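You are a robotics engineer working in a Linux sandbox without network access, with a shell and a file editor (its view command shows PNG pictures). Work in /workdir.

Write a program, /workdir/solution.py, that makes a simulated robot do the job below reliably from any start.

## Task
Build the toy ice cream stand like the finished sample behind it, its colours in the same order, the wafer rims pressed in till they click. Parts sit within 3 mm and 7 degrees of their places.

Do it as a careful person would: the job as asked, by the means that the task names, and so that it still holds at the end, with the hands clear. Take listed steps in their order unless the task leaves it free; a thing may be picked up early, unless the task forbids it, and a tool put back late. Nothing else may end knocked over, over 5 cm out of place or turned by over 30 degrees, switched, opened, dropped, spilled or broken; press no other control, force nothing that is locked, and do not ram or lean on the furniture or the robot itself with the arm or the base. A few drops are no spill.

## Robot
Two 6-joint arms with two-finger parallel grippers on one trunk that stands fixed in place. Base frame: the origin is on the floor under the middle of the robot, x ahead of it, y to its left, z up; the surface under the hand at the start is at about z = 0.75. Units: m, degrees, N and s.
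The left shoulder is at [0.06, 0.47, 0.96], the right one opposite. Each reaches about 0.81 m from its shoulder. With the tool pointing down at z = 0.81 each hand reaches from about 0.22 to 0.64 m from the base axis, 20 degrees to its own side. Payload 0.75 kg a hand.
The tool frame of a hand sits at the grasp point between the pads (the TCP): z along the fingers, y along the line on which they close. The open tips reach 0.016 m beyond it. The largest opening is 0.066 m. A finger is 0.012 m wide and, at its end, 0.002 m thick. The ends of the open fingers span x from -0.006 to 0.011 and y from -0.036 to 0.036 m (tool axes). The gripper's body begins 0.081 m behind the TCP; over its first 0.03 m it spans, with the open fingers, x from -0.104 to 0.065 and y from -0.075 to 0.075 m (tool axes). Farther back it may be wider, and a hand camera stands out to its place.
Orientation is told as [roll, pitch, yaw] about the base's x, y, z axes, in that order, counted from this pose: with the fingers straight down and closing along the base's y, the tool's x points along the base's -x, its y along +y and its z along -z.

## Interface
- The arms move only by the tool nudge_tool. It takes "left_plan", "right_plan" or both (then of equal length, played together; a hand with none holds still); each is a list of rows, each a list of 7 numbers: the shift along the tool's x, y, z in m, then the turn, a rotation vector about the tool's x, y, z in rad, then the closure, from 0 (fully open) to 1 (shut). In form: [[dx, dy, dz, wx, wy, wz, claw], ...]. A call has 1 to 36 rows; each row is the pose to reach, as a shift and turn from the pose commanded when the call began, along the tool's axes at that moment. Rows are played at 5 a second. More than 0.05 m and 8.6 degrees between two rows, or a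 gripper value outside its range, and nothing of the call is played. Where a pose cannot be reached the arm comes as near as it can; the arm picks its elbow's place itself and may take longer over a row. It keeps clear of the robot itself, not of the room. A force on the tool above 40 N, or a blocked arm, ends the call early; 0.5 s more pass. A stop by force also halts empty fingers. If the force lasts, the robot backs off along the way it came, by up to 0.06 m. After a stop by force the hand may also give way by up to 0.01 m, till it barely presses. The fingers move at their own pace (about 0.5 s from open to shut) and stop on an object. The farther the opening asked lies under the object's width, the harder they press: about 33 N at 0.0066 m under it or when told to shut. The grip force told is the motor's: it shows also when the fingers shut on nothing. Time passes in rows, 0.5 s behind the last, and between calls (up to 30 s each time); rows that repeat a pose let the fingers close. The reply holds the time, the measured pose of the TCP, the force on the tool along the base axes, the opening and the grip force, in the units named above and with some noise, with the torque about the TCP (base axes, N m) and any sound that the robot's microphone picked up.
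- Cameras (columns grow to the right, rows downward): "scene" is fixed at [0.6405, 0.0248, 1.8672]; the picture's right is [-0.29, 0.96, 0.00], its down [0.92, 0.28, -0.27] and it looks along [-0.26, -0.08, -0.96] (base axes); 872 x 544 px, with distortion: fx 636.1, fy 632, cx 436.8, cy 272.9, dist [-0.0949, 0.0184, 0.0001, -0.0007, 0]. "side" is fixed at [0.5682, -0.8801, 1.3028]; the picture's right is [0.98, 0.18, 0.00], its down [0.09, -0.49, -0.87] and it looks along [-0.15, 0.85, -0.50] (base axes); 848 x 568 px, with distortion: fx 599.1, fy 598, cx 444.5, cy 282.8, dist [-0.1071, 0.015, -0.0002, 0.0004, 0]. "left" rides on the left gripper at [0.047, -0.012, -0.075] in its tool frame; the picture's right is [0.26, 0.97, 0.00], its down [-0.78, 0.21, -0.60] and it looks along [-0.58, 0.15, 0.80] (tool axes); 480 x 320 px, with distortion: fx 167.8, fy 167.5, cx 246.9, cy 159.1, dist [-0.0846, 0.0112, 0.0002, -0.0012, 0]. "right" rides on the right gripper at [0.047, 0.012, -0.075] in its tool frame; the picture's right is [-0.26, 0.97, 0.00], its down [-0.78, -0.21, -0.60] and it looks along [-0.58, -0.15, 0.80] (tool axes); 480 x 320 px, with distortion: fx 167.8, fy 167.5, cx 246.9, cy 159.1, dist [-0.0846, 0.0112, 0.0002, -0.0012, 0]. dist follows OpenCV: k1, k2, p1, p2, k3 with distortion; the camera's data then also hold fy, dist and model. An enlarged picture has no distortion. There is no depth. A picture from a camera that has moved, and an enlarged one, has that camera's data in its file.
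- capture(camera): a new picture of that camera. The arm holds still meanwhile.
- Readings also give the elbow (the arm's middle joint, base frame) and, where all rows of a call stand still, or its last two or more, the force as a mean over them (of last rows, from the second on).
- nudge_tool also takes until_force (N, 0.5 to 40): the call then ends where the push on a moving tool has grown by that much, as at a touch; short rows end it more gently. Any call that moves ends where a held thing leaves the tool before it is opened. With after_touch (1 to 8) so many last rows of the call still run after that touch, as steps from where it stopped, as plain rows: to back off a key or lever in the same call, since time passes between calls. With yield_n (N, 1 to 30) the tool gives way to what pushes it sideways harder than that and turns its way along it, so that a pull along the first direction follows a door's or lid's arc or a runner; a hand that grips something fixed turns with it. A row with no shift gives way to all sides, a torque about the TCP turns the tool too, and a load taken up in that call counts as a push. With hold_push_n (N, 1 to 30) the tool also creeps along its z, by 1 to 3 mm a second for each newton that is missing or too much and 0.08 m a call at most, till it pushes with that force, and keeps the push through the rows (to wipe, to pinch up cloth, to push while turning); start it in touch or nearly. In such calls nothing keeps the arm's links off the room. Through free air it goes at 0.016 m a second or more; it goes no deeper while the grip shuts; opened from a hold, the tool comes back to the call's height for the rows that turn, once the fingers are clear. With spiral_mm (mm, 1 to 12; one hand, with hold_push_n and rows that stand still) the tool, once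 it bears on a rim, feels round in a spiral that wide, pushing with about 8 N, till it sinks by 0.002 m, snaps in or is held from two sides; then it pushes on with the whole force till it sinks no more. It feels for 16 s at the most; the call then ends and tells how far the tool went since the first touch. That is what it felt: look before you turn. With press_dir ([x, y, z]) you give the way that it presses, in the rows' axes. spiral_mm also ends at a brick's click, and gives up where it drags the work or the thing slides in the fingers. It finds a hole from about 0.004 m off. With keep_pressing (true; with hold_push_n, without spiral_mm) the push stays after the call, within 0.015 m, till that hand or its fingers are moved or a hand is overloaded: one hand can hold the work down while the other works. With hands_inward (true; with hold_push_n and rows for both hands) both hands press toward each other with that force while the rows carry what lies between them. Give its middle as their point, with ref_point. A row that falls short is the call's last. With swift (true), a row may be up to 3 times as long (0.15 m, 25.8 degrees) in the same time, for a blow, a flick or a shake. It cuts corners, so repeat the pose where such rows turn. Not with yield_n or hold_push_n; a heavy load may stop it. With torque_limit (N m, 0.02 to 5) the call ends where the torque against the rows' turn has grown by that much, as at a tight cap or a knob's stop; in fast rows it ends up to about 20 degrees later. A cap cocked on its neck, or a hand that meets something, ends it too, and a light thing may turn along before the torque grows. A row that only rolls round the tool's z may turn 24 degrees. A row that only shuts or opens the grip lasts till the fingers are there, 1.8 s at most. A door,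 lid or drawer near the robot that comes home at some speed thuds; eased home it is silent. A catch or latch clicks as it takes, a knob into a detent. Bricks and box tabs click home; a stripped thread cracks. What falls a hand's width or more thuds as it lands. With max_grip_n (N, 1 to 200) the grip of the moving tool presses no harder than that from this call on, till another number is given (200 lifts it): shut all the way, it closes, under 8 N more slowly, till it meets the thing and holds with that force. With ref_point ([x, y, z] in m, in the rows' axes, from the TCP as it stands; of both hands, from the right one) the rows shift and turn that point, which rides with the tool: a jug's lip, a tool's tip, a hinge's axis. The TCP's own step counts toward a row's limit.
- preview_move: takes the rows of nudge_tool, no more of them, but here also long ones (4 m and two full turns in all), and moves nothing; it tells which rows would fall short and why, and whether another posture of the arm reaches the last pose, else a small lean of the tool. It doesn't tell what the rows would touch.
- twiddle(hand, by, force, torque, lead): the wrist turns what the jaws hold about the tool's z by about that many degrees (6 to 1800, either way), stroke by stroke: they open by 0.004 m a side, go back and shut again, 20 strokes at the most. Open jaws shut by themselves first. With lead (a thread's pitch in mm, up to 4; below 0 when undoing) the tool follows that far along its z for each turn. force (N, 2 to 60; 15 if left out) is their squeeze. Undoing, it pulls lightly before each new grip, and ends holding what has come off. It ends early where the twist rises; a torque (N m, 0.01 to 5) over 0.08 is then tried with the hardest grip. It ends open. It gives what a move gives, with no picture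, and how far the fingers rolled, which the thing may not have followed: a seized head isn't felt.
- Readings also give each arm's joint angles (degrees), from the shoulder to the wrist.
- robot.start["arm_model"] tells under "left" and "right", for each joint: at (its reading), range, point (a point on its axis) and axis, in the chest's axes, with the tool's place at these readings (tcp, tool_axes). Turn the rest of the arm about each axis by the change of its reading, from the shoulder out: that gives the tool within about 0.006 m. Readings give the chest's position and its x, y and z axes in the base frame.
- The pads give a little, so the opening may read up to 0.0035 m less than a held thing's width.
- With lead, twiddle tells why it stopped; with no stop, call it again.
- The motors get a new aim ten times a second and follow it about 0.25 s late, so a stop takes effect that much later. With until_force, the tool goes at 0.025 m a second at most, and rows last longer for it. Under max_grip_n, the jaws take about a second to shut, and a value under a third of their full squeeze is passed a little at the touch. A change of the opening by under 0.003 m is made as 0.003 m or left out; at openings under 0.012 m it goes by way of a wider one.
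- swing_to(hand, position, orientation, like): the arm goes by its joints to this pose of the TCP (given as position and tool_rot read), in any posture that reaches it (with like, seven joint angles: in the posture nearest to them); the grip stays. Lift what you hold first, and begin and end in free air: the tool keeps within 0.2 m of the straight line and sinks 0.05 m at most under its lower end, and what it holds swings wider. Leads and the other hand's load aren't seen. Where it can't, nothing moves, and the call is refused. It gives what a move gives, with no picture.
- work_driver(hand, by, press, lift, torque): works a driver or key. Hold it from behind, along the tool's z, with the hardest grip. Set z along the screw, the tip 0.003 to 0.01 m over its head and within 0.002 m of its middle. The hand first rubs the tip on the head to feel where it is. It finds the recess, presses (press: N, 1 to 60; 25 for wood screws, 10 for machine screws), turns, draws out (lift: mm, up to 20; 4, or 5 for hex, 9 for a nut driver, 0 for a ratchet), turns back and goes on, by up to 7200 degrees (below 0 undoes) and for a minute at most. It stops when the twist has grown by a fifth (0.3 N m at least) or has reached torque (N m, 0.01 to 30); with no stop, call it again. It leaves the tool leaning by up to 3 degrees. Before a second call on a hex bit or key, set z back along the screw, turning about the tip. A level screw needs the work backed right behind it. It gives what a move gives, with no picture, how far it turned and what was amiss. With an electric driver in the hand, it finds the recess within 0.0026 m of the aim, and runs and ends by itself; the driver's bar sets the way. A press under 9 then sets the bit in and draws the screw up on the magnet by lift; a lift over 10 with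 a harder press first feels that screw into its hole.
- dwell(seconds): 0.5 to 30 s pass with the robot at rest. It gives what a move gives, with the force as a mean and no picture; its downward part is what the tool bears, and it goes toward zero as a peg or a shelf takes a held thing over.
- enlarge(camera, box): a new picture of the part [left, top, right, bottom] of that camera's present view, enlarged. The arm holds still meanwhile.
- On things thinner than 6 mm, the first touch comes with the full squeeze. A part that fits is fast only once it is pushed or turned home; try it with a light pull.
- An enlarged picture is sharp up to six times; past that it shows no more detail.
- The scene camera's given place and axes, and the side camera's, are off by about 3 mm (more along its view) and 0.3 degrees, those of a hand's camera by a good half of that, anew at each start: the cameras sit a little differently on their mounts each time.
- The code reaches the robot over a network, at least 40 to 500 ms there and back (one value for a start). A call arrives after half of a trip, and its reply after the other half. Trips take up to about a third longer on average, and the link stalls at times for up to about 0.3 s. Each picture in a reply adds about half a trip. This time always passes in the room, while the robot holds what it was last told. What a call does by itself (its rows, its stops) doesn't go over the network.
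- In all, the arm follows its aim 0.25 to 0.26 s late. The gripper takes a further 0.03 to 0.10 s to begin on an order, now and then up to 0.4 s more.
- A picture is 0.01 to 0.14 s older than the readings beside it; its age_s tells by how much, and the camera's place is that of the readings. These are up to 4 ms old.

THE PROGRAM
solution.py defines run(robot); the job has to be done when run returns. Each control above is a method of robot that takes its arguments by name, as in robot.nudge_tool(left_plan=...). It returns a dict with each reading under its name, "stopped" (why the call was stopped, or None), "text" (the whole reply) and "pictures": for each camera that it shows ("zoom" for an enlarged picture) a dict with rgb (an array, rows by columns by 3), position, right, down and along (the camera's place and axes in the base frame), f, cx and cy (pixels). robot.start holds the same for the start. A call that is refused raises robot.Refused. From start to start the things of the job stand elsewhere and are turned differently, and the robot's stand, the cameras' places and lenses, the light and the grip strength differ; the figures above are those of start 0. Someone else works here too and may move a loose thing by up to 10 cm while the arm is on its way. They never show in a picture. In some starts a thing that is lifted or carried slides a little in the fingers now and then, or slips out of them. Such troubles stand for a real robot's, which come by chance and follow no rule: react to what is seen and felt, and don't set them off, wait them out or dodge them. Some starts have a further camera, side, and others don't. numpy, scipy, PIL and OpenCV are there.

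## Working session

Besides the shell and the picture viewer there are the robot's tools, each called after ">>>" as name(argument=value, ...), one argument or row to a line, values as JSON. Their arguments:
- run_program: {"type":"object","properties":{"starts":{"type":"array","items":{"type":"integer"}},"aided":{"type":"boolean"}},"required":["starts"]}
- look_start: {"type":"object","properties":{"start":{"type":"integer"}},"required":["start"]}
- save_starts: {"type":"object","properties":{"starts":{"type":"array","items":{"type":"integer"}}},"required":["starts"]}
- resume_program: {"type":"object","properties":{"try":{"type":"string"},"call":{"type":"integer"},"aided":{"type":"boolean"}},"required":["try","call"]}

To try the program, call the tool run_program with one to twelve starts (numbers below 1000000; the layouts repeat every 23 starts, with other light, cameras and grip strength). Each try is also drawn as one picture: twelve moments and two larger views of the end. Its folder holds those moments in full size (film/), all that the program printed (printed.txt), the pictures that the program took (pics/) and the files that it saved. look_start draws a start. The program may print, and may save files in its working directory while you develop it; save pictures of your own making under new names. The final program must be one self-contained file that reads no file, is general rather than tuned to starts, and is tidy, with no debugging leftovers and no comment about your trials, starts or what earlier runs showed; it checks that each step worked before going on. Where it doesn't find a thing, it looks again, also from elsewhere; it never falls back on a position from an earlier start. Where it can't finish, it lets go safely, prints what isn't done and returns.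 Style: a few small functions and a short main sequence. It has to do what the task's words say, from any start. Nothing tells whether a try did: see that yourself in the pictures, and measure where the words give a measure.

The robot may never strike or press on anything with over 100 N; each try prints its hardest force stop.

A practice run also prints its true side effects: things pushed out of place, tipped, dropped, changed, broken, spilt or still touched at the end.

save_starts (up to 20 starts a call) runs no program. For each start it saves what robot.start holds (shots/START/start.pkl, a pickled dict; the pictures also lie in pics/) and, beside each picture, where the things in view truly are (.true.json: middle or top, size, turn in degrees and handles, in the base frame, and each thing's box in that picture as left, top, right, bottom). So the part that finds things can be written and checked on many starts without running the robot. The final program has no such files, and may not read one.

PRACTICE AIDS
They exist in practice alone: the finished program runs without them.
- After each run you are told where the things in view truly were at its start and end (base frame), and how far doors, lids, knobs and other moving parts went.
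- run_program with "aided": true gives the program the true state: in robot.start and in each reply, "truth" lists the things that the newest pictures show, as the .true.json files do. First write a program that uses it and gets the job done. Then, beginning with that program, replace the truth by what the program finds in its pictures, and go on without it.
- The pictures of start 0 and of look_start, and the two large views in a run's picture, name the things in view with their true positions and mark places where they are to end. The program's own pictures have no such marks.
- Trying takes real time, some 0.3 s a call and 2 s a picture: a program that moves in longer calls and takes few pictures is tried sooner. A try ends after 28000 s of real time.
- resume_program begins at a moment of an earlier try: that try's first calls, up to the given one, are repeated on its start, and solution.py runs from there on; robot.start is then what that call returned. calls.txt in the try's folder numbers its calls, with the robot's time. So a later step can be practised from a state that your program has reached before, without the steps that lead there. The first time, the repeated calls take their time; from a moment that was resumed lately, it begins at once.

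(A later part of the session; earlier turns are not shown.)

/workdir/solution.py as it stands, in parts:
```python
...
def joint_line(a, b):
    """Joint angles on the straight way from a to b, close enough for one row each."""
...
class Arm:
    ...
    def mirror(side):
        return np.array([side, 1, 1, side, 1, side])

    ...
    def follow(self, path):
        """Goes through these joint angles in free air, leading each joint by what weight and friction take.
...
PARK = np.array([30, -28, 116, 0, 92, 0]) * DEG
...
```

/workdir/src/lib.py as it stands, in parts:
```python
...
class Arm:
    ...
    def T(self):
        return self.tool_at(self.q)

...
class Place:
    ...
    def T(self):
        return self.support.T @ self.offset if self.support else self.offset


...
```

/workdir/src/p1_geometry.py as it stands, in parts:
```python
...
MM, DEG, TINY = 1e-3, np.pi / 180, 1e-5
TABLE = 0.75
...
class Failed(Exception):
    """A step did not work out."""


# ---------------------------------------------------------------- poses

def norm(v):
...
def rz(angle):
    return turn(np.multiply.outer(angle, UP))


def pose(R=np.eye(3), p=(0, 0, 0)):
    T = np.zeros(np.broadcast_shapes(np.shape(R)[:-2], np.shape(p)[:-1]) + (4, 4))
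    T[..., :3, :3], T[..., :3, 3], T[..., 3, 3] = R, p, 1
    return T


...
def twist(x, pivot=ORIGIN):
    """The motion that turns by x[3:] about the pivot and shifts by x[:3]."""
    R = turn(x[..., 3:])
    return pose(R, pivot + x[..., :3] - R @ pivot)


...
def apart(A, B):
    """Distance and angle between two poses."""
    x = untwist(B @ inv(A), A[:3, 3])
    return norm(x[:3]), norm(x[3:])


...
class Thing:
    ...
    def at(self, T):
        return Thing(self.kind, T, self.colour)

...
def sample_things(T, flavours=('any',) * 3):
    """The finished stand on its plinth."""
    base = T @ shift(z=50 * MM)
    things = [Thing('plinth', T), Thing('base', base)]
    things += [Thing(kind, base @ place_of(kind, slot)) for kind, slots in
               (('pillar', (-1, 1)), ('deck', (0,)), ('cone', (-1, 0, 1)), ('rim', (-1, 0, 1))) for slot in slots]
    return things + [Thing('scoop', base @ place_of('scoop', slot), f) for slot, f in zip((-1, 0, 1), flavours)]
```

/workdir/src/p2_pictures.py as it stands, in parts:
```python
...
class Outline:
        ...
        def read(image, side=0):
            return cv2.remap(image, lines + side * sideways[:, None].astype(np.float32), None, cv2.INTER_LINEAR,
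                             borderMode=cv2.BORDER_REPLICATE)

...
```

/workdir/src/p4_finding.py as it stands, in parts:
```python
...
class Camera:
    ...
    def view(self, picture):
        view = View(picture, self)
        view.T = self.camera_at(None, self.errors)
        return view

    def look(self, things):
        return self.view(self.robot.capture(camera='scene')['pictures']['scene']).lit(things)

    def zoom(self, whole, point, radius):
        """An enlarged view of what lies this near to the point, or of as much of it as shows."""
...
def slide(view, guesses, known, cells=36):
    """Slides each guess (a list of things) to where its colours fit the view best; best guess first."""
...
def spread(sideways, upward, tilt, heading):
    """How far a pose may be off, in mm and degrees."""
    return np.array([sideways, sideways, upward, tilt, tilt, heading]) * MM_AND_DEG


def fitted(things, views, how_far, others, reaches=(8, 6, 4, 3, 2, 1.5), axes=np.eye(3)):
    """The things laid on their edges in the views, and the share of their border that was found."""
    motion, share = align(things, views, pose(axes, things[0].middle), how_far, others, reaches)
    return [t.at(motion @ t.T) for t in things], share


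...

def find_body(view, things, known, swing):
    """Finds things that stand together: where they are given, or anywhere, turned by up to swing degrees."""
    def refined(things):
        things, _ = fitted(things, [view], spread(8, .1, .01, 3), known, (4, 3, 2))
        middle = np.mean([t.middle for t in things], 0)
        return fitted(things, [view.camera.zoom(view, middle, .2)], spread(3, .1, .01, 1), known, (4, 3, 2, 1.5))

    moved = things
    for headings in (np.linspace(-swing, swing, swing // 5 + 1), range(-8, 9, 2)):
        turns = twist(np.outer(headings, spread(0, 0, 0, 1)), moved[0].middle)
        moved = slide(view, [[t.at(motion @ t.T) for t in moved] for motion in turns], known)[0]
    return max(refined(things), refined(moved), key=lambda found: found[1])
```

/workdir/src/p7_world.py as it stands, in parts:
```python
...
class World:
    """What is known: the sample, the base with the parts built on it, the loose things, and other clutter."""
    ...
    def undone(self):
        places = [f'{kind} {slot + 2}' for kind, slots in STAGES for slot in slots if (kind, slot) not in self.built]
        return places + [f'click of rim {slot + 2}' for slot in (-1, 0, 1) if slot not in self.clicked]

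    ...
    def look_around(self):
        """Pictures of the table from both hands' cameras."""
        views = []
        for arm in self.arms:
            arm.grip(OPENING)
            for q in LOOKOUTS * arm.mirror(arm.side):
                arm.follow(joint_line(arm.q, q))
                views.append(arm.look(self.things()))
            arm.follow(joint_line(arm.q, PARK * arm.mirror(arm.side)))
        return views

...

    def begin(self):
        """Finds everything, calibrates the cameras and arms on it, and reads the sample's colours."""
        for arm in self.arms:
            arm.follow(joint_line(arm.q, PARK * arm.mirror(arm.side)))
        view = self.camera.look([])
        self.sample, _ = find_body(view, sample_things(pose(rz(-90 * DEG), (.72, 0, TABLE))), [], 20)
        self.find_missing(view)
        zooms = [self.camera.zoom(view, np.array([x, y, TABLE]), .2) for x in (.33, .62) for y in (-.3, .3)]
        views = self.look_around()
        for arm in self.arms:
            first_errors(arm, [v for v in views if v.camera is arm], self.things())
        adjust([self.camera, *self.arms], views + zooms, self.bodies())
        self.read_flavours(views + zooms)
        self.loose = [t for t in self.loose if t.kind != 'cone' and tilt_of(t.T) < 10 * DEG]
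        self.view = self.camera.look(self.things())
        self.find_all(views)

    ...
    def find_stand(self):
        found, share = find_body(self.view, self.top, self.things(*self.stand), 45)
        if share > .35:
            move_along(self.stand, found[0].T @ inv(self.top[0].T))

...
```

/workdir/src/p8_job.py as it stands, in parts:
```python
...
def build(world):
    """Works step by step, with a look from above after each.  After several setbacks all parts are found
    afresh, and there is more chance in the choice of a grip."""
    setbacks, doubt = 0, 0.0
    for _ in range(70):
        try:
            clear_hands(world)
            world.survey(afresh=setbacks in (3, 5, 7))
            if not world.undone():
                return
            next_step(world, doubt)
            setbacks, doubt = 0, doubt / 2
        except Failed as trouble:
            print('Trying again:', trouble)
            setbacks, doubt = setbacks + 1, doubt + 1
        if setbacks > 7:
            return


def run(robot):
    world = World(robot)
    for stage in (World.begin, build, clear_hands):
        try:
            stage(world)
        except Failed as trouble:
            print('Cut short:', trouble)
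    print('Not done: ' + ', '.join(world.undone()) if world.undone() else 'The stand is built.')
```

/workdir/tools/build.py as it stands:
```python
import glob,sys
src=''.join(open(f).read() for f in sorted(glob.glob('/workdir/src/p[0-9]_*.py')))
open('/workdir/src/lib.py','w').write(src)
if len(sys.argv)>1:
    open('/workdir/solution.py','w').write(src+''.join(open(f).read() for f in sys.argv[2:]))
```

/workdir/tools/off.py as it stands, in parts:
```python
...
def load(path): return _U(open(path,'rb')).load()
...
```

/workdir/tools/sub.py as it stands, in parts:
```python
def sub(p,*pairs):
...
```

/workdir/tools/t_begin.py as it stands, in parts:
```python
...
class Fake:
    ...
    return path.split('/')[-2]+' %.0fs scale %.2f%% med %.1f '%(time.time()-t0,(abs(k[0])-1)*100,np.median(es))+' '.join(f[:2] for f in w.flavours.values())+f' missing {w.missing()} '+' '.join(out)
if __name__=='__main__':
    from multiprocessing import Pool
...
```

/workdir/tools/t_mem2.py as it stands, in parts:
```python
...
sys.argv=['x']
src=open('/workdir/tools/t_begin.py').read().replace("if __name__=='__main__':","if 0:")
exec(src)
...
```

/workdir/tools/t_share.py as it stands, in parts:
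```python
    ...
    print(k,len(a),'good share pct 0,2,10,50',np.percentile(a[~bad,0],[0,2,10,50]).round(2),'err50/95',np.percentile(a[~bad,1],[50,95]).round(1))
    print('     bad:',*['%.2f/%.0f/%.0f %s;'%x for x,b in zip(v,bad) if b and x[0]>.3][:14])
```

```bash
cd /workdir && ls runs/029* ; ls runs/029*/* | head -20; ls runs/031_start8 | head -20; python -c "
import json
d=json.load(open([f for f in __import__('glob').glob('shots/8/pics/*scene.true.json')][0]))
print(json.dumps(d)[:3000])"
```

```text
pics
000_left.json
000_left.png
000_right.json
000_right.png
000_scene.json
000_scene.png
000_side.json
000_side.png
calls.txt
case0070_pillar.pkl
case0072_pillar.pkl
case0077_pillar.pkl
case0082_base.pkl
case0082_pillar.pkl
case0090_base.pkl
case0090_pillar.pkl
case0096_base.pkl
case0096_pillar.pkl
case0103_pillar.pkl
case0105_pillar.pkl
case0109_pillar.pkl
case0112_base.pkl
case0112_pillar.pkl
case0120_base.pkl
case0120_pillar.pkl
case0126_base.pkl
case0126_pillar.pkl
case0134_deck.pkl
{"time_s": 0.0, "things": [{"name": "stand base", "centre": [0.572, 0.17, 0.758], "size": [0.26, 0.092, 0.016], "yaw": 86.0, "tilt": 0, "foot_top_z": [0.75, 0.766], "box": [347, 206, 468, 252]}, {"name": "cone deck", "centre": [0.417, 0.135, 0.755], "size": [0.244, 0.056, 0.01], "yaw": -80.0, "tilt": 0, "foot_top_z": [0.75, 0.76], "box": [369, 275, 485, 322]}, {"name": "stand pillar", "centre": [0.261, 0.166, 0.79], "size": [0.028, 0.024, 0.08], "yaw": 5.0, "tilt": 0, "foot_top_z": [0.75, 0.83], "box": [407, 365, 420, 379]}, {"name": "stand pillar", "centre": [0.318, -0.127, 0.79], "size": [0.028, 0.024, 0.08], "yaw": 16.0, "tilt": 0, "foot_top_z": [0.75, 0.83], "box": [551, 331, 565, 346]}, {"name": "wafer cone", "centre": [0.608, 0.594, 0.762], "size": [0.055, 0.048, 0.07], "yaw":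 94.0, "tilt": 72, "foot_top_z": [0.717, 0.807], "box": [209, 202, 231, 236]}, {"name": "ice cream scoop", "centre": [0.44, -0.067, 0.776], "size": [0.047, 0.047, 0.052], "yaw": -162.0, "tilt": 0, "foot_top_z": [0.75, 0.801], "box": [509, 272, 532, 290]}, {"name": "wafer cone", "centre": [0.402, 0.303, 0.762], "size": [0.055, 0.048, 0.07], "yaw": 47.0, "tilt": 72, "foot_top_z": [0.717, 0.807], "box": [333, 290, 368, 314]}, {"name": "ice cream scoop", "centre": [0.643, -0.105, 0.776], "size": [0.047, 0.047, 0.052], "yaw": 4.0, "tilt": 0, "foot_top_z": [0.75, 0.801], "box": [521, 180, 543, 203]}, {"name": "wafer cone", "centre": [0.333, 0.221, 0.762], "size": [0.055, 0.048, 0.07], "yaw": -177.0, "tilt": 72, "foot_top_z": [0.717, 0.807], "box": [366, 330, 401, 358]}, {"name": "ice cream scoop", "centre": [0.634, -0.261, 0.776], "size": [0.047, 0.047, 0.052], "yaw": 38.0, "tilt": 0, "foot_top_z": [0.75, 0.801], "box": [590, 181, 614, 204]}, {"name": "wafer rim", "centre": [0.314, 0.467, 0.758], "size": [0.059, 0.051, 0.017], "yaw": -99.0, "tilt": 0, "foot_top_z": [0.75, 0.767], "box": [256, 339, 285, 365]}, {"name": "wafer rim", "centre": [0.41, 0.48, 0.758], "size": [0.059, 0.051, 0.017], "yaw": -68.0, "tilt": 0, "foot_top_z": [0.75, 0.767], "box": [254, 294, 278, 321]}, {"name": "wafer rim", "centre": [0.341, 0.371, 0.758], "size": [0.059, 0.051, 0.017], "yaw": -45.0, "tilt": 0, "foot_top_z": [0.75, 0.767], "box": [302, 325, 329, 351]}, {"name": "wooden cone stand", "centre": [0.537, 0.45, 0.783], "size": [0.216, 0.084, 0.066], "yaw": -90.0, "tilt": 0, "foot_top_z": [0.75, 0.816], "box": [221, 228, 330, 271]}, {"name": "peg board", "centre": [0.537, -0.15, 0.759], "size": [0.216, 0.064, 0.019], "yaw": -90.0, "tilt": 0, "foot_top_z": [0.75, 0.769], "box": [504, 221, 606, 255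]}, {"name": "approved sample", "centre": [0.752, 0.15, 0.846], "size": [0.29, 0.11, 0.193], "yaw": -90.0, "tilt": 0, "foot_top_z": [0.75, 0.943], "box": [347, 106, 481, 179]}]}
```

```bash
cd /workdir && ls runs | tail -75 | tr '\n' ' '; ls runs/029*/pics; ls pics; cat runs/029*/pics/*scene*.json | head -c 1500; ls start0 start0/pics
```

```text
038_start61 038_start65 039_start62 039_start63 039_start64 039_start66 039_start67 040_start63 041_start63 042_start61 043_start61 044_start12 045_start12 046_start12 047_start46 047_start49 048_start49 049_start76 049_start81 049_start84 049_start86 049_start87 050_start86 051_start69 051_start70 051_start71 051_start72 052_start70 053_start70 054_start73 054_start74 054_start75 054_start77 054_start78 055_start75 055_start79 055_start80 055_start82 055_start83 056_start79 056_start85 056_start88 056_start89 056_start90 057_start91 057_start92 057_start93 057_start94 057_start95 058_start68 058_start96 058_start97 058_start98 058_start99 059_start100 059_start101 059_start102 059_start103 059_start104 060_start102 061_start105 061_start106 061_start107 061_start108 061_start109 062_start109 062_start110 062_start111 062_start112 062_start113 063_start114 063_start115 063_start116 063_start117 063_start118 000_left.json
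000_left.png
000_right.json
000_right.png
000_scene.json
000_scene.png
000_side.json
000_side.png
{"position": [0.241, 0.1201, 1.9191], "right": [-0.0402, -0.9992, 0.0], "down": [-0.9805, 0.0394, -0.1926], "along": [0.1925, -0.0077, -0.9813], "f": 549.2, "cx": 436.8, "cy": 272.9, "fy": 545.7, "dist": [-0.0949, 0.0184, 0.0001, -0.0007, 0], "model": "radial", "age_s": 0.057}start0:
pics

start0/pics:
000_left.json
000_left.png
000_right.json
000_right.png
000_scene.json
000_scene.png
000_side.json
000_side.png
```

```bash
cd /workdir && python -c "
import cv2,glob
d=glob.glob('runs/029*')[0]
a=cv2.imread(d+'/pics/000_scene.png'); b=cv2.imread(d+'/pics/000_side.png'); print(a.shape,b.shape)
cv2.imwrite('v/a.png',cv2.resize(a[60:420,180:680],None,fx=3,fy=3,interpolation=cv2.INTER_CUBIC))"
```

```text
(544, 872, 3) (568, 848, 3)
```

View /workdir/v/a.png

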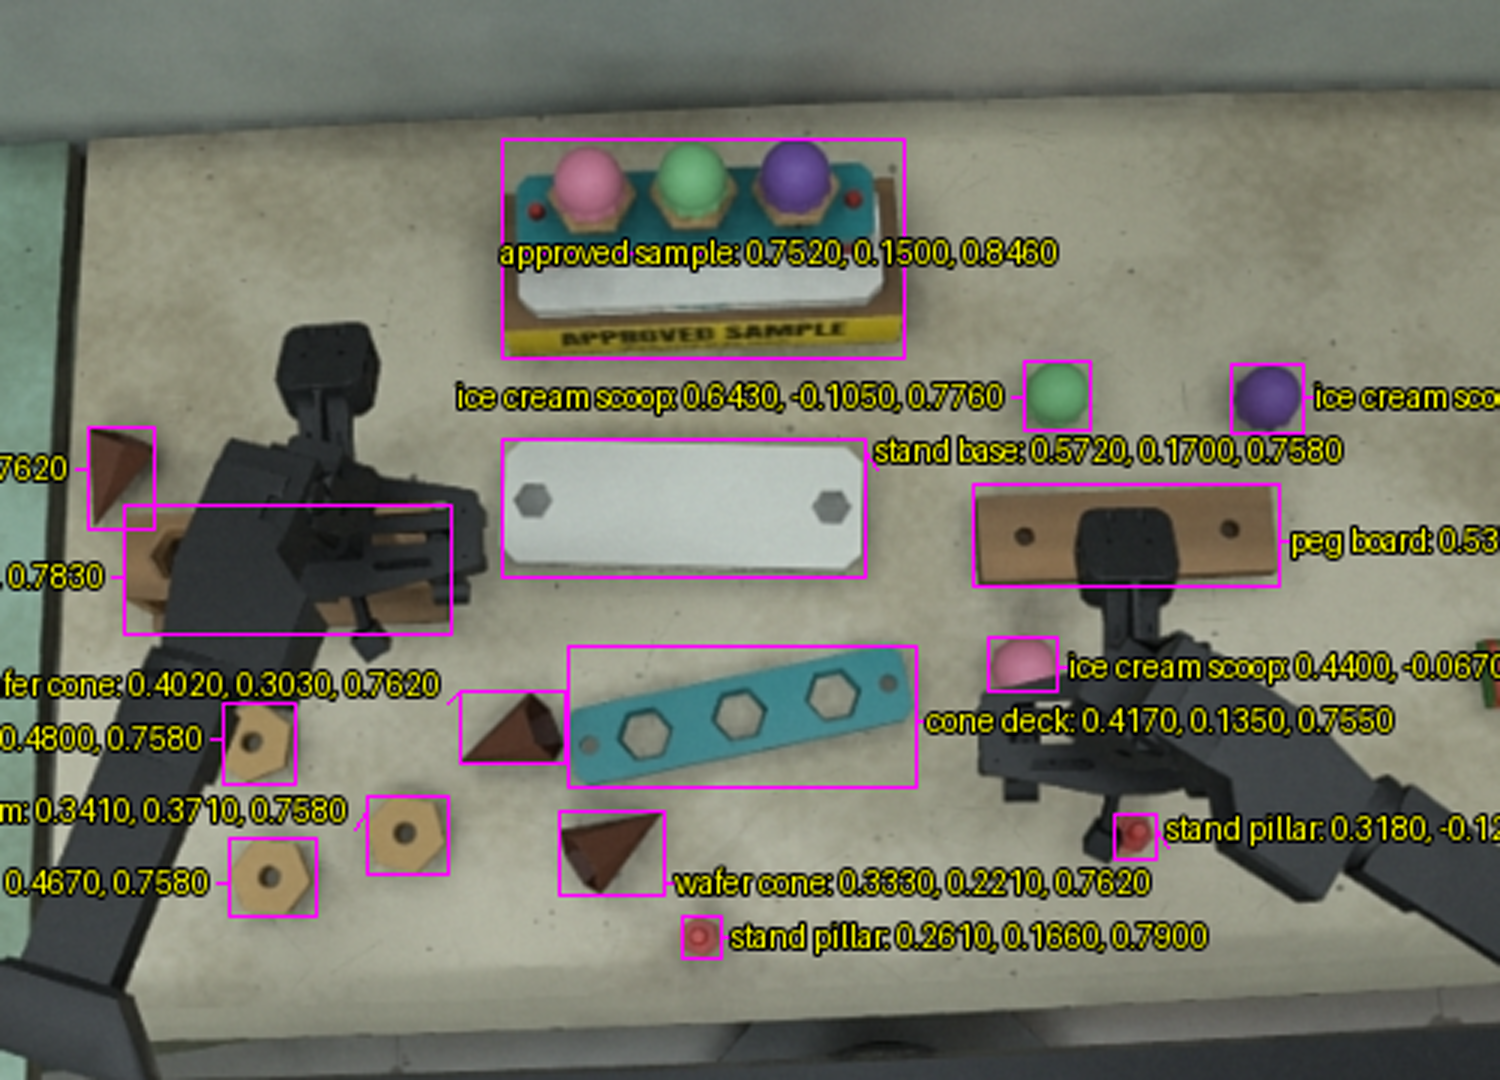

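```bash
cd /workdir && export OMP_NUM_THREADS=1 OPENBLAS_NUM_THREADS=1 && cp -r src src_bak_063 && python - <<'E'
import sys; sys.path.insert(0,'tools')
from sub import sub
s=open('src/p4_finding.py').read()
i=s.index('def find_body(')
s=s[:i]+'''def refined(view, things, known):
    """Things that stand together, fitted near where they are given, and the share of their border that was found."""
    things, _ = fitted(things, [view], spread(8, .1, .01, 3), known, (4, 3, 2))
    middle = np.mean([t.middle for t in things], 0)
    return fitted(things, [view.camera.zoom(view, middle, .2)], spread(3, .1, .01, 1), known, (4, 3, 2, 1.5))


def find_body(view, things, known, swing):
    """The same for things that may be anywhere in the view, turned by up to swing degrees."""
    for headings in (np.linspace(-swing, swing, swing // 5 + 1), range(-8, 9, 2)):
        turns = twist(np.outer(headings, spread(0, 0, 0, 1)), things[0].middle)
        things = slide(view, [[t.at(motion @ t.T) for t in things] for motion in turns], known)[0]
    return refined(view, things, known)
'''
open('src/p4_finding.py','w').write(s)
sub('src/p7_world.py',
("""        found, share = find_body(self.view, self.top, self.things(*self.stand), 45)
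""","""        others = self.things(*self.stand)
        found, share = max(refined(self.view, self.top, others), find_body(self.view, self.top, others, 45), key=lambda fit: fit[1])
"""))
E
cat > tools/t_sample.py <<'E'
import sys
sys.argv=['x']
exec(open('/workdir/tools/t_begin.py').read().replace("if __name__=='__main__':","if 0:"))
def two(path):
    r=Fake(path); w=r.world=World(r); view=w.camera.look([])
    guess=sample_things(pose(rz(-90 * DEG), (.72, 0, TABLE)))
    s,share=find_body(view,guess,[],20); out=f"{path.split('/')[-2]} {s[0].T[:2,3]*1000} {share:.2f} |"
    for v in w.look_around():
        try:
            f,sh=find_body(v,guess,[],20); out+=' %.2f/%.0f'%(sh,1000*apart(f[0].T,s[0].T)[0])
        except Exception as e: out+=' '+type(e).__name__
    return out
from multiprocessing import Pool
cv2.setNumThreads(1)
for x in Pool(2).imap(two,sorted(glob.glob('/workdir/runs/0[1-9]?_*/data.pkl'))[::2]): print(x,flush=True)
E
timeout 570 python tools/t_sample.py
```

```text
010_start46 [701.3  -2.8] 0.70 | 0.03/306 0.03/433 0.48/8 0.00/268 0.00/185 0.00/783 0.00/1995 0.30/28 0.00/257 0.12/440 0.00/1880 0.00/351 0.25/40 0.02/246 0.00/1405 0.48/32
010_start48 [758.2 -53.4] 0.73 | 0.00/205 0.00/660 0.31/19 0.00/259 0.07/221 0.01/372 0.00/302 0.17/52 0.47/47 0.00/416 0.00/779 0.02/516 0.10/240 0.02/296 0.00/937 0.35/39
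010_start50 [748.9  47.3] 0.70 | 0.00/231 0.04/419 0.00/761 0.00/302 0.03/258 0.02/284 0.00/2136 0.36/18 0.35/59 0.00/683 0.34/22 0.00/240 0.06/221 0.02/156 0.00/286 0.30/55
010_start52 [749.6  50.9] 0.63 | 0.01/329 0.02/414 0.00/437 0.00/363 0.00/257 0.00/1189 0.00/294 0.18/59 0.00/253 0.00/637 0.34/65 0.00/270 0.11/263 0.01/438 0.03/280 0.52/27
010_start54 [751.3 160.6] 0.75 | 0.12/291 0.03/339 0.00/875 0.00/831 0.04/226 0.01/265 0.00/758 0.01/368 0.20/318 0.00/734 0.45/18 0.00/160 0.03/295 0.00/381 0.00/1835 0.02/473
010_start56 [750.8 -47.5] 0.72 | 0.03/256 0.00/621 0.54/11 0.00/295 0.06/213 0.01/359 0.01/293 0.54/18 0.00/240 0.00/417 0.00/850 0.00/5500 0.04/258 0.01/297 0.02/290 0.00/499
024_start0 [704.3  -1.5] 0.75 | 0.04/285 0.06/436 0.00/417 0.00/678 0.23/56 0.00/826 0.00/971 0.36/22 0.00/271 0.08/440 0.00/1951 0.61/43 0.00/234 0.00/60269 0.00/1209 0.46/35
024_start12 [751.9  47.8] 0.66 | 0.53/27 0.00/421 0.00/901 0.00/337 0.06/249 0.03/276 0.00/1991 0.00/558 0.13/293 0.02/495 0.36/22 0.00/269 0.04/242 0.02/336 0.04/293 0.02/417
025_start14 [749.8  53.8] 0.65 | 0.00/268 0.05/519 0.00/774 0.00/346 0.09/265 0.02/279 0.00/304 0.36/44 0.13/260 0.00/647 0.48/13 0.19/147 0.07/252 0.00/367 0.03/300 0.67/4
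025_start17 [753.8 -52.9] 0.72 | 0.00/248 0.02/603 0.29/63 0.01/404 0.06/226 0.02/365 0.00/300 0.42/32 0.00/246 0.00/415 0.05/451 0.02/590 0.04/249 0.03/274 0.01/297 0.50/39
026_start39 [701.2  47.9] 0.66 | 0.06/267 0.01/393 0.12/372 0.00/403 0.00/203 0.06/334 0.00/1981 0.55/30 0.34/86 0.00/596 0.33/10 0.25/130 0.03/231 0.00/1260 0.00/929 0.26/46
026_start43 [750.8  52.6] 0.65 | 0.52/23 0.02/415 0.00/763 0.00/425 0.00/211 0.02/309 0.00/1204 0.04/557 0.43/38 0.00/653 0.15/13 0.00/216 0.03/248 0.05/346 0.00/1162 0.40/31
026_start45 [751.3  50.6] 0.74 | 0.27/64 0.02/414 0.00/432 0.00/764 0.04/218 0.29/18 0.00/1204 0.02/382 0.71/7 0.00/654 0.39/26 0.00/535 0.00/1310 0.01/330 0.00/1427 0.55/20
```

```bash
cd /workdir && export OMP_NUM_THREADS=1 OPENBLAS_NUM_THREADS=1 && python - <<'E'
import sys; sys.path.insert(0,'tools')
from sub import sub
sub('src/p7_world.py',
('''    def begin(self):
''','''    def find_sample(self, view):
        """Finds the sample with the overhead camera, or else with the hands' cameras."""
        model = sample_things(pose(rz(-90 * DEG), (.72, 0, TABLE)))
        found, share = find_body(view, model, [], 20)
        if share < .35:
            found, share = max((find_body(other, model, [], 20) for other in self.look_around()), key=lambda fit: fit[1])
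        if share < .35:
            raise Failed('the sample is not found')
        self.sample = found

    def begin(self):
'''),
('''        for arm in self.arms:
            arm.follow(joint_line(arm.q, PARK * arm.mirror(arm.side)))
        view = self.camera.look([])
        self.sample, _ = find_body(view, sample_things(pose(rz(-90 * DEG), (.72, 0, TABLE))), [], 20)
''','''        self.sample, self.base, self.loose = [], None, []
        for arm in self.arms:
            arm.follow(joint_line(arm.q, PARK * arm.mirror(arm.side)))
        view = self.camera.look([])
        self.find_sample(view)
'''))
sub('src/p1_geometry.py',
('''    """A step did not work out."""
''','''    """A step did not work out."""


TROUBLES = (Failed, ValueError, LookupError, cv2.error)   # the last three: a fit or a search with nothing to go on
'''))
s=open('src/p8_job.py').read()
s=s.replace("""        except Failed as trouble:
            print('Trying again:', trouble)
            setbacks""","""        except TROUBLES as trouble:
            print('Trying again:', trouble)
            setbacks""")
i=s.index('def run(robot):')
s=s[:i]+'''def managed(step, world):
    """Whether the step worked within three tries."""
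    for _ in range(3):
        try:
            step(world)
            return True
        except TROUBLES as trouble:
            print('Trying again:', trouble)
    return False


def run(robot):
    world = World(robot)
    if managed(World.begin, world):
        build(world)
        managed(clear_hands, world)
    print('Not done: ' + ', '.join(world.undone()) if world.undone() else 'The stand is built.')
'''
open('src/p8_job.py','w').write(s)
E
python tools/build.py x && tail -50 solution.py && timeout 560 python tools/t_begin.py 024 026
```

```text
        if arm.load:
            put(world, arm, place)
    elif not any(world.take_on(thing) for thing in parts):
        if not (push := next(pushes(world, [t for t in parts if t.kind in due]), None)):
            raise Failed('no part that is needed is found within reach')
        shove(world, *push)


def clear_hands(world):
    for arm in world.arms:
        free_hand(world, arm)
        world.park(arm)


def build(world):
    """Works step by step, with a look from above after each.  After several setbacks all parts are found
    afresh, and there is more chance in the choice of a grip."""
    setbacks, doubt = 0, 0.0
    for _ in range(70):
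        try:
            clear_hands(world)
            world.survey(afresh=setbacks in (3, 5, 7))
            if not world.undone():
                return
            next_step(world, doubt)
            setbacks, doubt = 0, doubt / 2
        except TROUBLES as trouble:
            print('Trying again:', trouble)
            setbacks, doubt = setbacks + 1, doubt + 1
        if setbacks > 7:
            return


def managed(step, world):
    """Whether the step worked within three tries."""
    for _ in range(3):
        try:
            step(world)
            return True
        except TROUBLES as trouble:
            print('Trying again:', trouble)
    return False


def run(robot):
    world = World(robot)
    if managed(World.begin, world):
        build(world)
        managed(clear_hands, world)
    print('Not done: ' + ', '.join(world.undone()) if world.undone() else 'The stand is built.')
024_start0 42s scale 0.03% med 0.5 pi gr pu missing [] 
024_start1 44s scale 0.09% med 0.5 pi gr pu missing [] 
024_start12 43s scale 0.05% med 0.5 pi gr pu missing [] cone[ 0.2  0.8 -1.9]t72-1
024_start13 46s scale 0.02% med 0.5 pi gr pu missing [] 
026_start39 41s scale 0.05% med 0.5 pi gr pu missing [] 
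026_start42 53s scale 0.04% med 0.6 pi gr pu missing [] 
026_start43 45s scale 0.04% med 0.5 pi gr pu missing [] 
026_start44 43s scale -0.10% med 0.5 pi gr pu missing [] 
026_start45 39s scale -0.01% med 0.5 pi gr pu missing [] 
```

```bash
cd /workdir && python tools/build.py x && cp solution.py final_064.py && grep -c truth solution.py; md5sum solution.py
```

```text
0
ae500354b51c0be453631b369b226673  solution.py
```

>>> run_program(
  starts=[200,201,202,203,204],
  aided=false,
)

```text
start 200: the program ran to its end; ended at 982 s after 601 calls; force stops 0; side effects: none; picture: runs/064_start200/film.png
truly, at the start (base frame, m): stand base middle [0.466, 0.065, 0.758], turned -80.0 degrees; cone deck middle [0.302, -0.08, 0.755], turned -100.0 degrees; stand pillar middle [0.418, -0.114, 0.79], turned -157.0 degrees; stand pillar middle [0.66, -0.267, 0.79], turned 64.0 degrees; wafer cone middle [0.316, 0.414, 0.762], turned -149.0 degrees; ice cream scoop middle [0.365, -0.31, 0.776], turned 120.0 degrees; wafer cone middle [0.507, 0.198, 0.762], turned 66.0 degrees; ice cream scoop middle [0.664, -0.181, 0.776], turned 86.0 degrees; wafer cone middle [0.351, 0.206, 0.762], turned -108.0 degrees; ice cream scoop middle [0.589, -0.153, 0.776], turned 74.0 degrees; wafer rim middle [0.377, 0.468, 0.758], turned 33.0 degrees; wafer rim middle [0.346, 0.292, 0.758], turned -116.0 degrees; wafer rim middle [0.305, 0.217, 0.758], turned -99.0 degrees; peg board middle [0.487, -0.25, 0.759], turned -90.0 degrees; wooden cone stand middle [0.487, 0.35, 0.783], turned -90.0 degrees
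truly, at the end (base frame, m): stand base middle [0.466, 0.063, 0.758], turned -80.0 degrees; cone deck middle [0.466, 0.064, 0.823], turned -80.0 degrees; stand pillar middle [0.447, 0.17, 0.794], turned 100.0 degrees; stand pillar middle [0.485, -0.043, 0.794], turned 160.0 degrees; wafer cone middle [0.478, -0.003, 0.811], turned 100.0 degrees; ice cream scoop middle [0.455, 0.131, 0.867], turned -104.0 degrees; wafer cone middle [0.455, 0.13, 0.811], turned -140.0 degrees; ice cream scoop middle [0.467, 0.064, 0.867], turned 135.0 degrees; wafer cone middle [0.466, 0.064, 0.811], turned -20.0 degrees; ice cream scoop middle [0.479, -0.003, 0.866], turned 118.0 degrees; wafer rim middle [0.455, 0.13, 0.846], turned -80.0 degrees; wafer rim middle [0.478, -0.003, 0.846], turned 159.0 degrees; wafer rim middle [0.466, 0.064, 0.846], turned 161.0 degrees; crocodile tail middle [0.274, -0.6, 0.77], turned -94.0 degrees; crocodile back middle [0.377, -0.59, 0.768], turned -88.0 degrees; wheel axle middle [0.257, -0.79, 0.772], turned -86.0 degrees
The stand is built.

start 201: the program ran to its end; ended at 1178 s after 642 calls; force stops 0; side effects: none; picture: runs/064_start201/film.png
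truly, at the start (base frame, m): stand base middle [0.51, -0.023, 0.758], turned -92.0 degrees; cone deck middle [0.383, -0.024, 0.755], turned -92.0 degrees; stand pillar middle [0.306, 0.067, 0.79], turned -24.0 degrees; stand pillar middle [0.37, -0.262, 0.79], turned -77.0 degrees; wafer cone middle [0.433, 0.06, 0.762], turned -161.0 degrees; ice cream scoop middle [0.667, -0.45, 0.776], turned 30.0 degrees; wafer cone middle [0.34, 0.267, 0.762], turned 168.0 degrees; ice cream scoop middle [0.636, -0.253, 0.776], turned -166.0 degrees; wafer cone middle [0.334, -0.078, 0.768], turned -137.0 degrees; ice cream scoop middle [0.618, -0.356, 0.776], turned -145.0 degrees; wafer rim middle [0.446, 0.344, 0.758], turned -94.0 degrees; wafer rim middle [0.442, 0.258, 0.758], turned -100.0 degrees; wafer rim middle [0.337, 0.171, 0.758], turned -90.0 degrees; wooden cone stand middle [0.537, 0.25, 0.783], turned -90.0 degrees; peg board middle [0.537, -0.35, 0.759], turned -90.0 degrees; approved sample middle [0.752, -0.05, 0.846], turned -90.0 degrees
truly, at the end (base frame, m): stand base middle [0.508, -0.022, 0.758], turned -92.0 degrees; cone deck middle [0.508, -0.022, 0.823], turned -92.0 degrees; stand pillar middle [0.512, 0.086, 0.794], turned -32.0 degrees; stand pillar middle [0.504, -0.13, 0.794], turned 88.0 degrees; wafer cone middle [0.506, -0.09, 0.811], turned -152.0 degrees; ice cream scoop middle [0.512, 0.045, 0.867], turned 15.0 degrees; wafer cone middle [0.508, -0.022, 0.811], turned 148.0 degrees; ice cream scoop middle [0.509, -0.023, 0.867], turned -137.0 degrees; wafer cone middle [0.511, 0.046, 0.811], turned 88.0 degrees; ice cream scoop middle [0.506, -0.091, 0.866], turned -89.0 degrees; wafer rim middle [0.511, 0.046, 0.846], turned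 -152.0 degrees; wafer rim middle [0.508, -0.022, 0.846], turned -153.0 degrees; wafer rim middle [0.506, -0.09, 0.846], turned -92.0 degrees; crocodile tail middle [0.324, -0.7, 0.77], turned -94.0 degrees; crocodile back middle [0.427, -0.69, 0.768], turned -88.0 degrees; end cap middle [0.458, 0.685, 0.76], turned -90.0 degrees
Trying again: the cone cannot be put in its place the way it is held
The stand is built.

start 202: the program ran to its end; ended at 1086 s after 649 calls; force stops 0; side effects: none; picture: runs/064_start202/film.png
truly, at the start (base frame, m): stand base middle [0.507, 0.05, 0.758], turned -90.0 degrees; cone deck middle [0.321, 0.117, 0.755], turned 101.0 degrees; stand pillar middle [0.47, -0.297, 0.79], turned -108.0 degrees; stand pillar middle [0.356, -0.076, 0.79], turned -128.0 degrees; wafer cone middle [0.51, 0.241, 0.762], turned 36.0 degrees; ice cream scoop middle [0.544, -0.142, 0.781], turned 30.0 degrees; wafer cone middle [0.651, 0.338, 0.762], turned 125.0 degrees; ice cream scoop middle [0.642, 0.011, 0.776], turned 110.0 degrees; wafer cone middle [0.353, 0.535, 0.762], turned -174.0 degrees; ice cream scoop middle [0.433, -0.211, 0.776], turned 68.0 degrees; wafer rim middle [0.349, 0.451, 0.758], turned -113.0 degrees; wafer rim middle [0.407, 0.365, 0.758], turned -86.0 degrees; wafer rim middle [0.457, 0.263, 0.758], turned -72.0 degrees; wooden cone stand middle [0.564, 0.364, 0.783], turned -82.0 degrees; peg board middle [0.56, -0.215, 0.759], turned -77.0 degrees
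truly, at the end (base frame, m): stand base middle [0.506, 0.048, 0.758], turned -91.0 degrees; cone deck middle [0.507, 0.047, 0.823], turned -91.0 degrees; stand pillar middle [0.505, -0.06, 0.794], turned -91.0 degrees; stand pillar middle [0.508, 0.156, 0.794], turned -151.0 degrees; wafer cone middle [0.507, 0.047, 0.811], turned -31.0 degrees; ice cream scoop middle [0.507, 0.115, 0.867], turned -104.0 degrees; wafer cone middle [0.506, -0.021, 0.811], turned 149.0 degrees; ice cream scoop middle [0.507, 0.048, 0.867], turned -114.0 degrees; wafer cone middle [0.508, 0.115, 0.811], turned 29.0 degrees; ice cream scoop middle [0.506, -0.021, 0.867], turned -146.0 degrees; wafer rim middle [0.507, 0.047, 0.846], turned 89.0 degrees; wafer rim middle [0.506, -0.021, 0.846], turned -31.0 degrees; wafer rim middle [0.508, 0.115, 0.846], turned -154.0 degrees; crocodile tail middle [0.324, -0.6, 0.77], turned -94.0 degrees; crocodile back middle [0.427, -0.59, 0.768], turned -88.0 degrees; wheel axle middle [0.307, -0.79, 0.772], turned -86.0 degrees
The stand is built.

start 203: the program ran to its end; ended at 1285 s after 706 calls; force stops 0; side effects: none; picture: runs/064_start203/film.png
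truly, at the start (base frame, m): stand base middle [0.533, -0.011, 0.758], turned -93.0 degrees; cone deck middle [0.373, -0.014, 0.755], turned -78.0 degrees; stand pillar middle [0.43, -0.249, 0.79], turned -102.0 degrees; stand pillar middle [0.335, -0.187, 0.79], turned -90.0 degrees; wafer cone middle [0.637, 0.33, 0.762], turned -29.0 degrees; ice cream scoop middle [0.418, -0.366, 0.776], turned 59.0 degrees; wafer cone middle [0.366, 0.204, 0.762], turned 114.0 degrees; ice cream scoop middle [0.417, -0.452, 0.776], turned -129.0 degrees; wafer cone middle [0.598, -0.107, 0.762], turned -17.0 degrees; ice cream scoop middle [0.613, -0.198, 0.776], turned 177.0 degrees; wafer rim middle [0.385, 0.348, 0.758], turned 6.0 degrees; wafer rim middle [0.376, 0.254, 0.758], turned -76.0 degrees; wafer rim middle [0.391, 0.169, 0.758], turned -61.0 degrees; peg board middle [0.537, -0.35, 0.759], turned -90.0 degrees; wooden cone stand middle [0.577, 0.253, 0.783], turned -63.0 degrees
truly, at the end (base frame, m): stand base middle [0.531, -0.011, 0.758], turned -93.0 degrees; cone deck middle [0.532, -0.012, 0.823], turned -93.0 degrees; stand pillar middle [0.527, -0.119, 0.794], turned 27.0 degrees; stand pillar middle [0.537, 0.097, 0.794], turned 27.0 degrees; wafer cone middle [0.532, -0.012, 0.811], turned 147.0 degrees; ice cream scoop middle [0.535, 0.056, 0.867], turned 152.0 degrees; wafer cone middle [0.535, 0.056, 0.811], turned -153.0 degrees; ice cream scoop middle [0.532, -0.011, 0.867], turned 15.0 degrees; wafer cone middle [0.528, -0.079, 0.811], turned 87.0 degrees; ice cream scoop middle [0.529, -0.079, 0.866], turned -168.0 degrees; wafer rim middle [0.535, 0.056, 0.846], turned -93.0 degrees; wafer rim middle [0.532, -0.012, 0.846], turned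 147.0 degrees; wafer rim middle [0.528, -0.079, 0.846], turned -154.0 degrees; crocodile tail middle [0.324, -0.7, 0.77], turned -94.0 degrees; crocodile back middle [0.427, -0.69, 0.768], turned -88.0 degrees; end cap middle [0.458, 0.685, 0.76], turned -90.0 degrees
The stand is built.

start 204: the program ran to its end; ended at 1156 s after 644 calls; force stops 0; side effects: none; picture: runs/064_start204/film.png
truly, at the start (base frame, m): stand base middle [0.588, 0.083, 0.758], turned -113.0 degrees; cone deck middle [0.396, 0.037, 0.755], turned -91.0 degrees; stand pillar middle [0.253, -0.049, 0.79], turned 67.0 degrees; stand pillar middle [0.444, -0.175, 0.79], turned 113.0 degrees; wafer cone middle [0.521, 0.133, 0.762], turned 73.0 degrees; ice cream scoop middle [0.701, -0.226, 0.776], turned 9.0 degrees; wafer cone middle [0.35, 0.121, 0.768], turned 115.0 degrees; ice cream scoop middle [0.416, -0.249, 0.776], turned 81.0 degrees; wafer cone middle [0.418, 0.373, 0.771], turned 1.0 degrees; ice cream scoop middle [0.711, -0.323, 0.776], turned 119.0 degrees; wafer rim middle [0.421, 0.425, 0.758], turned -65.0 degrees; wafer rim middle [0.298, 0.255, 0.758], turned -63.0 degrees; wafer rim middle [0.391, 0.273, 0.758], turned -83.0 degrees; peg board middle [0.537, -0.25, 0.759], turned -90.0 degrees
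truly, at the end (base frame, m): stand base middle [0.585, 0.081, 0.758], turned -113.0 degrees; cone deck middle [0.586, 0.081, 0.823], turned -113.0 degrees; stand pillar middle [0.628, 0.18, 0.794], turned 127.0 degrees; stand pillar middle [0.543, -0.019, 0.794], turned -173.0 degrees; wafer cone middle [0.612, 0.143, 0.811], turned -113.0 degrees; ice cream scoop middle [0.612, 0.143, 0.867], turned -158.0 degrees; wafer cone middle [0.559, 0.018, 0.811], turned 127.0 degrees; ice cream scoop middle [0.585, 0.081, 0.867], turned -85.0 degrees; wafer cone middle [0.586, 0.081, 0.811], turned -173.0 degrees; ice cream scoop middle [0.559, 0.019, 0.867], turned -149.0 degrees; wafer rim middle [0.612, 0.143, 0.846], turned -172.0 degrees; wafer rim middle [0.559, 0.018, 0.846], turned 67.0 degrees; wafer rim middle [0.586, 0.081, 0.846], turned -53.0 degrees; crocodile tail middle [0.324, -0.6, 0.77], turned -94.0 degrees; crocodile back middle [0.427, -0.59, 0.768], turned -88.0 degrees; wheel axle middle [0.307, -0.79, 0.772], turned -86.0 degrees
Trying again: the scoop is not where it was
The stand is built.
```

```bash
cd /workdir; ls runs/064_start204 runs/064_start204/film; ls runs/064_start204/pics | tail -5; cat runs/064_start204/printed.txt; tail -3 runs/064_start204/calls.txt
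```

```text
runs/064_start204:
calls.txt
film
film.png
pics
printed.txt
solution.py

runs/064_start204/film:
00_0s.png
01_50s.png
02_114s.png
03_188s.png
04_271s.png
05_388s.png
06_556s.png
07_665s.png
08_756s.png
09_864s.png
10_1043s.png
11_1156s.png
685_zoom.png
686_scene.json
686_scene.png
687_zoom.json
687_zoom.png
Trying again: the scoop is not where it was
The stand is built.
642 1154.0 s enlarge
643 1154.7 s capture
644 1155.3 s enlarge
```

View /workdir/runs/064_start204/film.png

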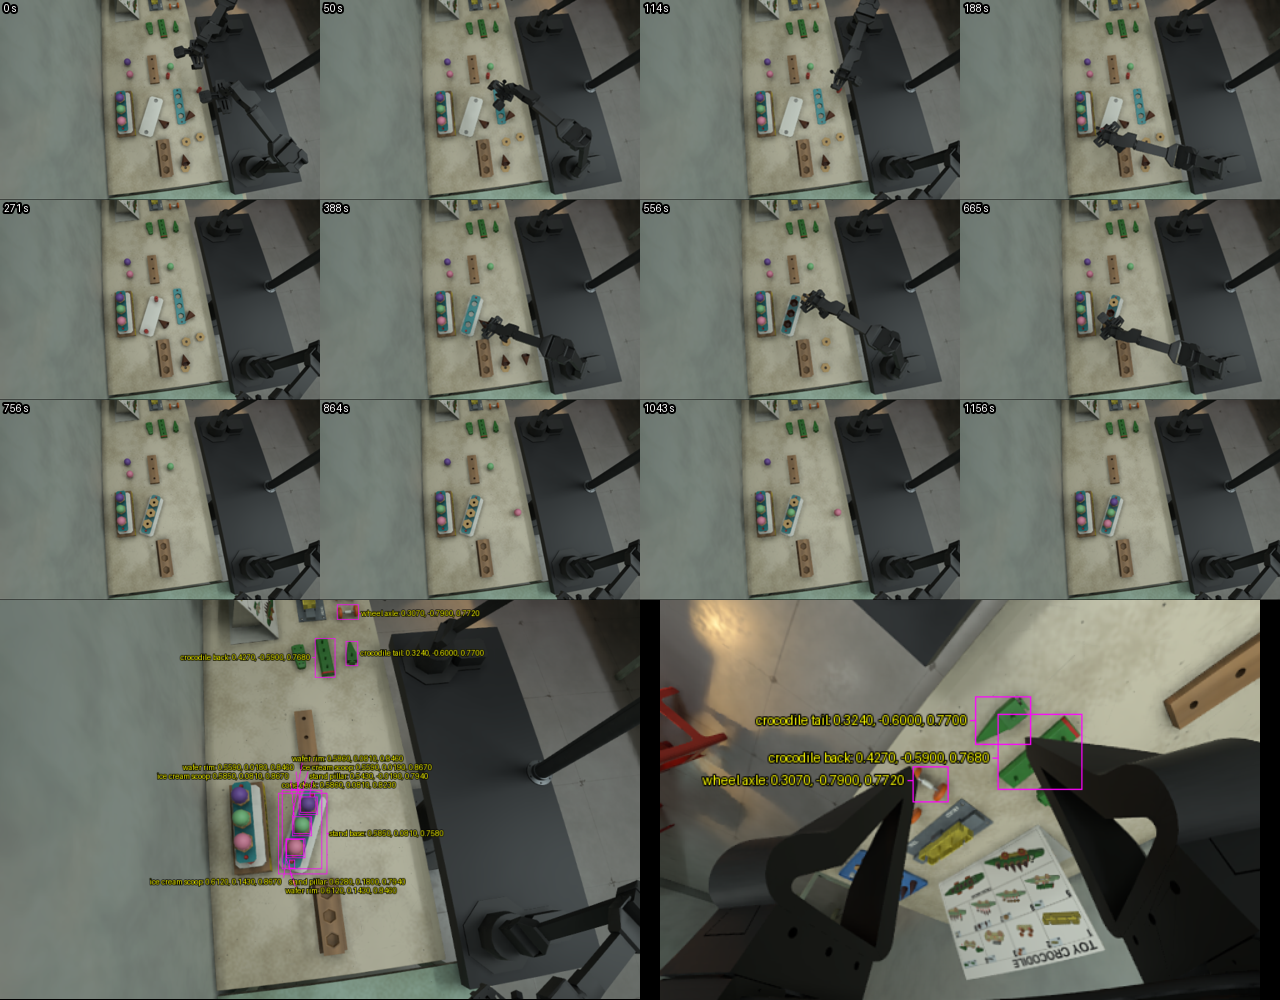

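```bash
cd /workdir && python - <<'E'
import glob,re,collections
H={'pi':44,'de':73,'co':61,'ri':96,'sc':117}
W=collections.defaultdict(list)
for r in sorted(glob.glob('runs/05[4-8]_*')+glob.glob('runs/06[1-3]_*')):
    try: t=open(r+'/log.txt').read()
    except: continue
    if 'The stand is built' not in t: continue
    l=[x for x in t.split('\n') if 'TRUE base' in x][-1]
    for k,x,y,z,yaw,tilt in re.findall(r'(\w\w)\((-?\d+),(-?\d+),(-?\d+);(-?\d+),(-?\d+)\)',l):
        x,y,z,yaw,tilt=map(int,(x,y,z,yaw,tilt))
        dx=min(abs(abs(x)-c) for c in (0,68,108))
        W[k].append((round((dx*dx+y*y+(z-H[k])**2)**.5,1),abs(yaw) if k!='sc' else 0,tilt,r[5:]))
for k,v in W.items(): print(k,len(v),'off',sorted(v)[-3:],'yaw',max(x[1] for x in v),'tilt',collections.Counter(x[2] for x in v))
E
```

```text
de 28 off [(1.4, 0, 0, '056_start90'), (1.4, 0, 0, '063_start114'), (1.4, 0, 0, '063_start117')] yaw 1 tilt Counter({0: 28})
pi 56 off [(1.4, 0, 0, '057_start94'), (1.4, 0, 0, '063_start117'), (2.2, 0, 0, '056_start85')] yaw 1 tilt Counter({0: 56})
co 84 off [(2.0, 0, 0, '058_start68'), (2.0, 0, 0, '063_start118'), (2.2, 0, 0, '057_start91')] yaw 1 tilt Counter({0: 84})
sc 84 off [(2.2, 0, 0, '057_start93'), (2.2, 0, 0, '063_start118'), (2.4, 0, 0, '063_start116')] yaw 0 tilt Counter({0: 84})
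ri 84 off [(2.0, 0, 0, '063_start118'), (2.0, 2, 0, '057_start95'), (2.2, 0, 0, '057_start91')] yaw 3 tilt Counter({0: 84})
```

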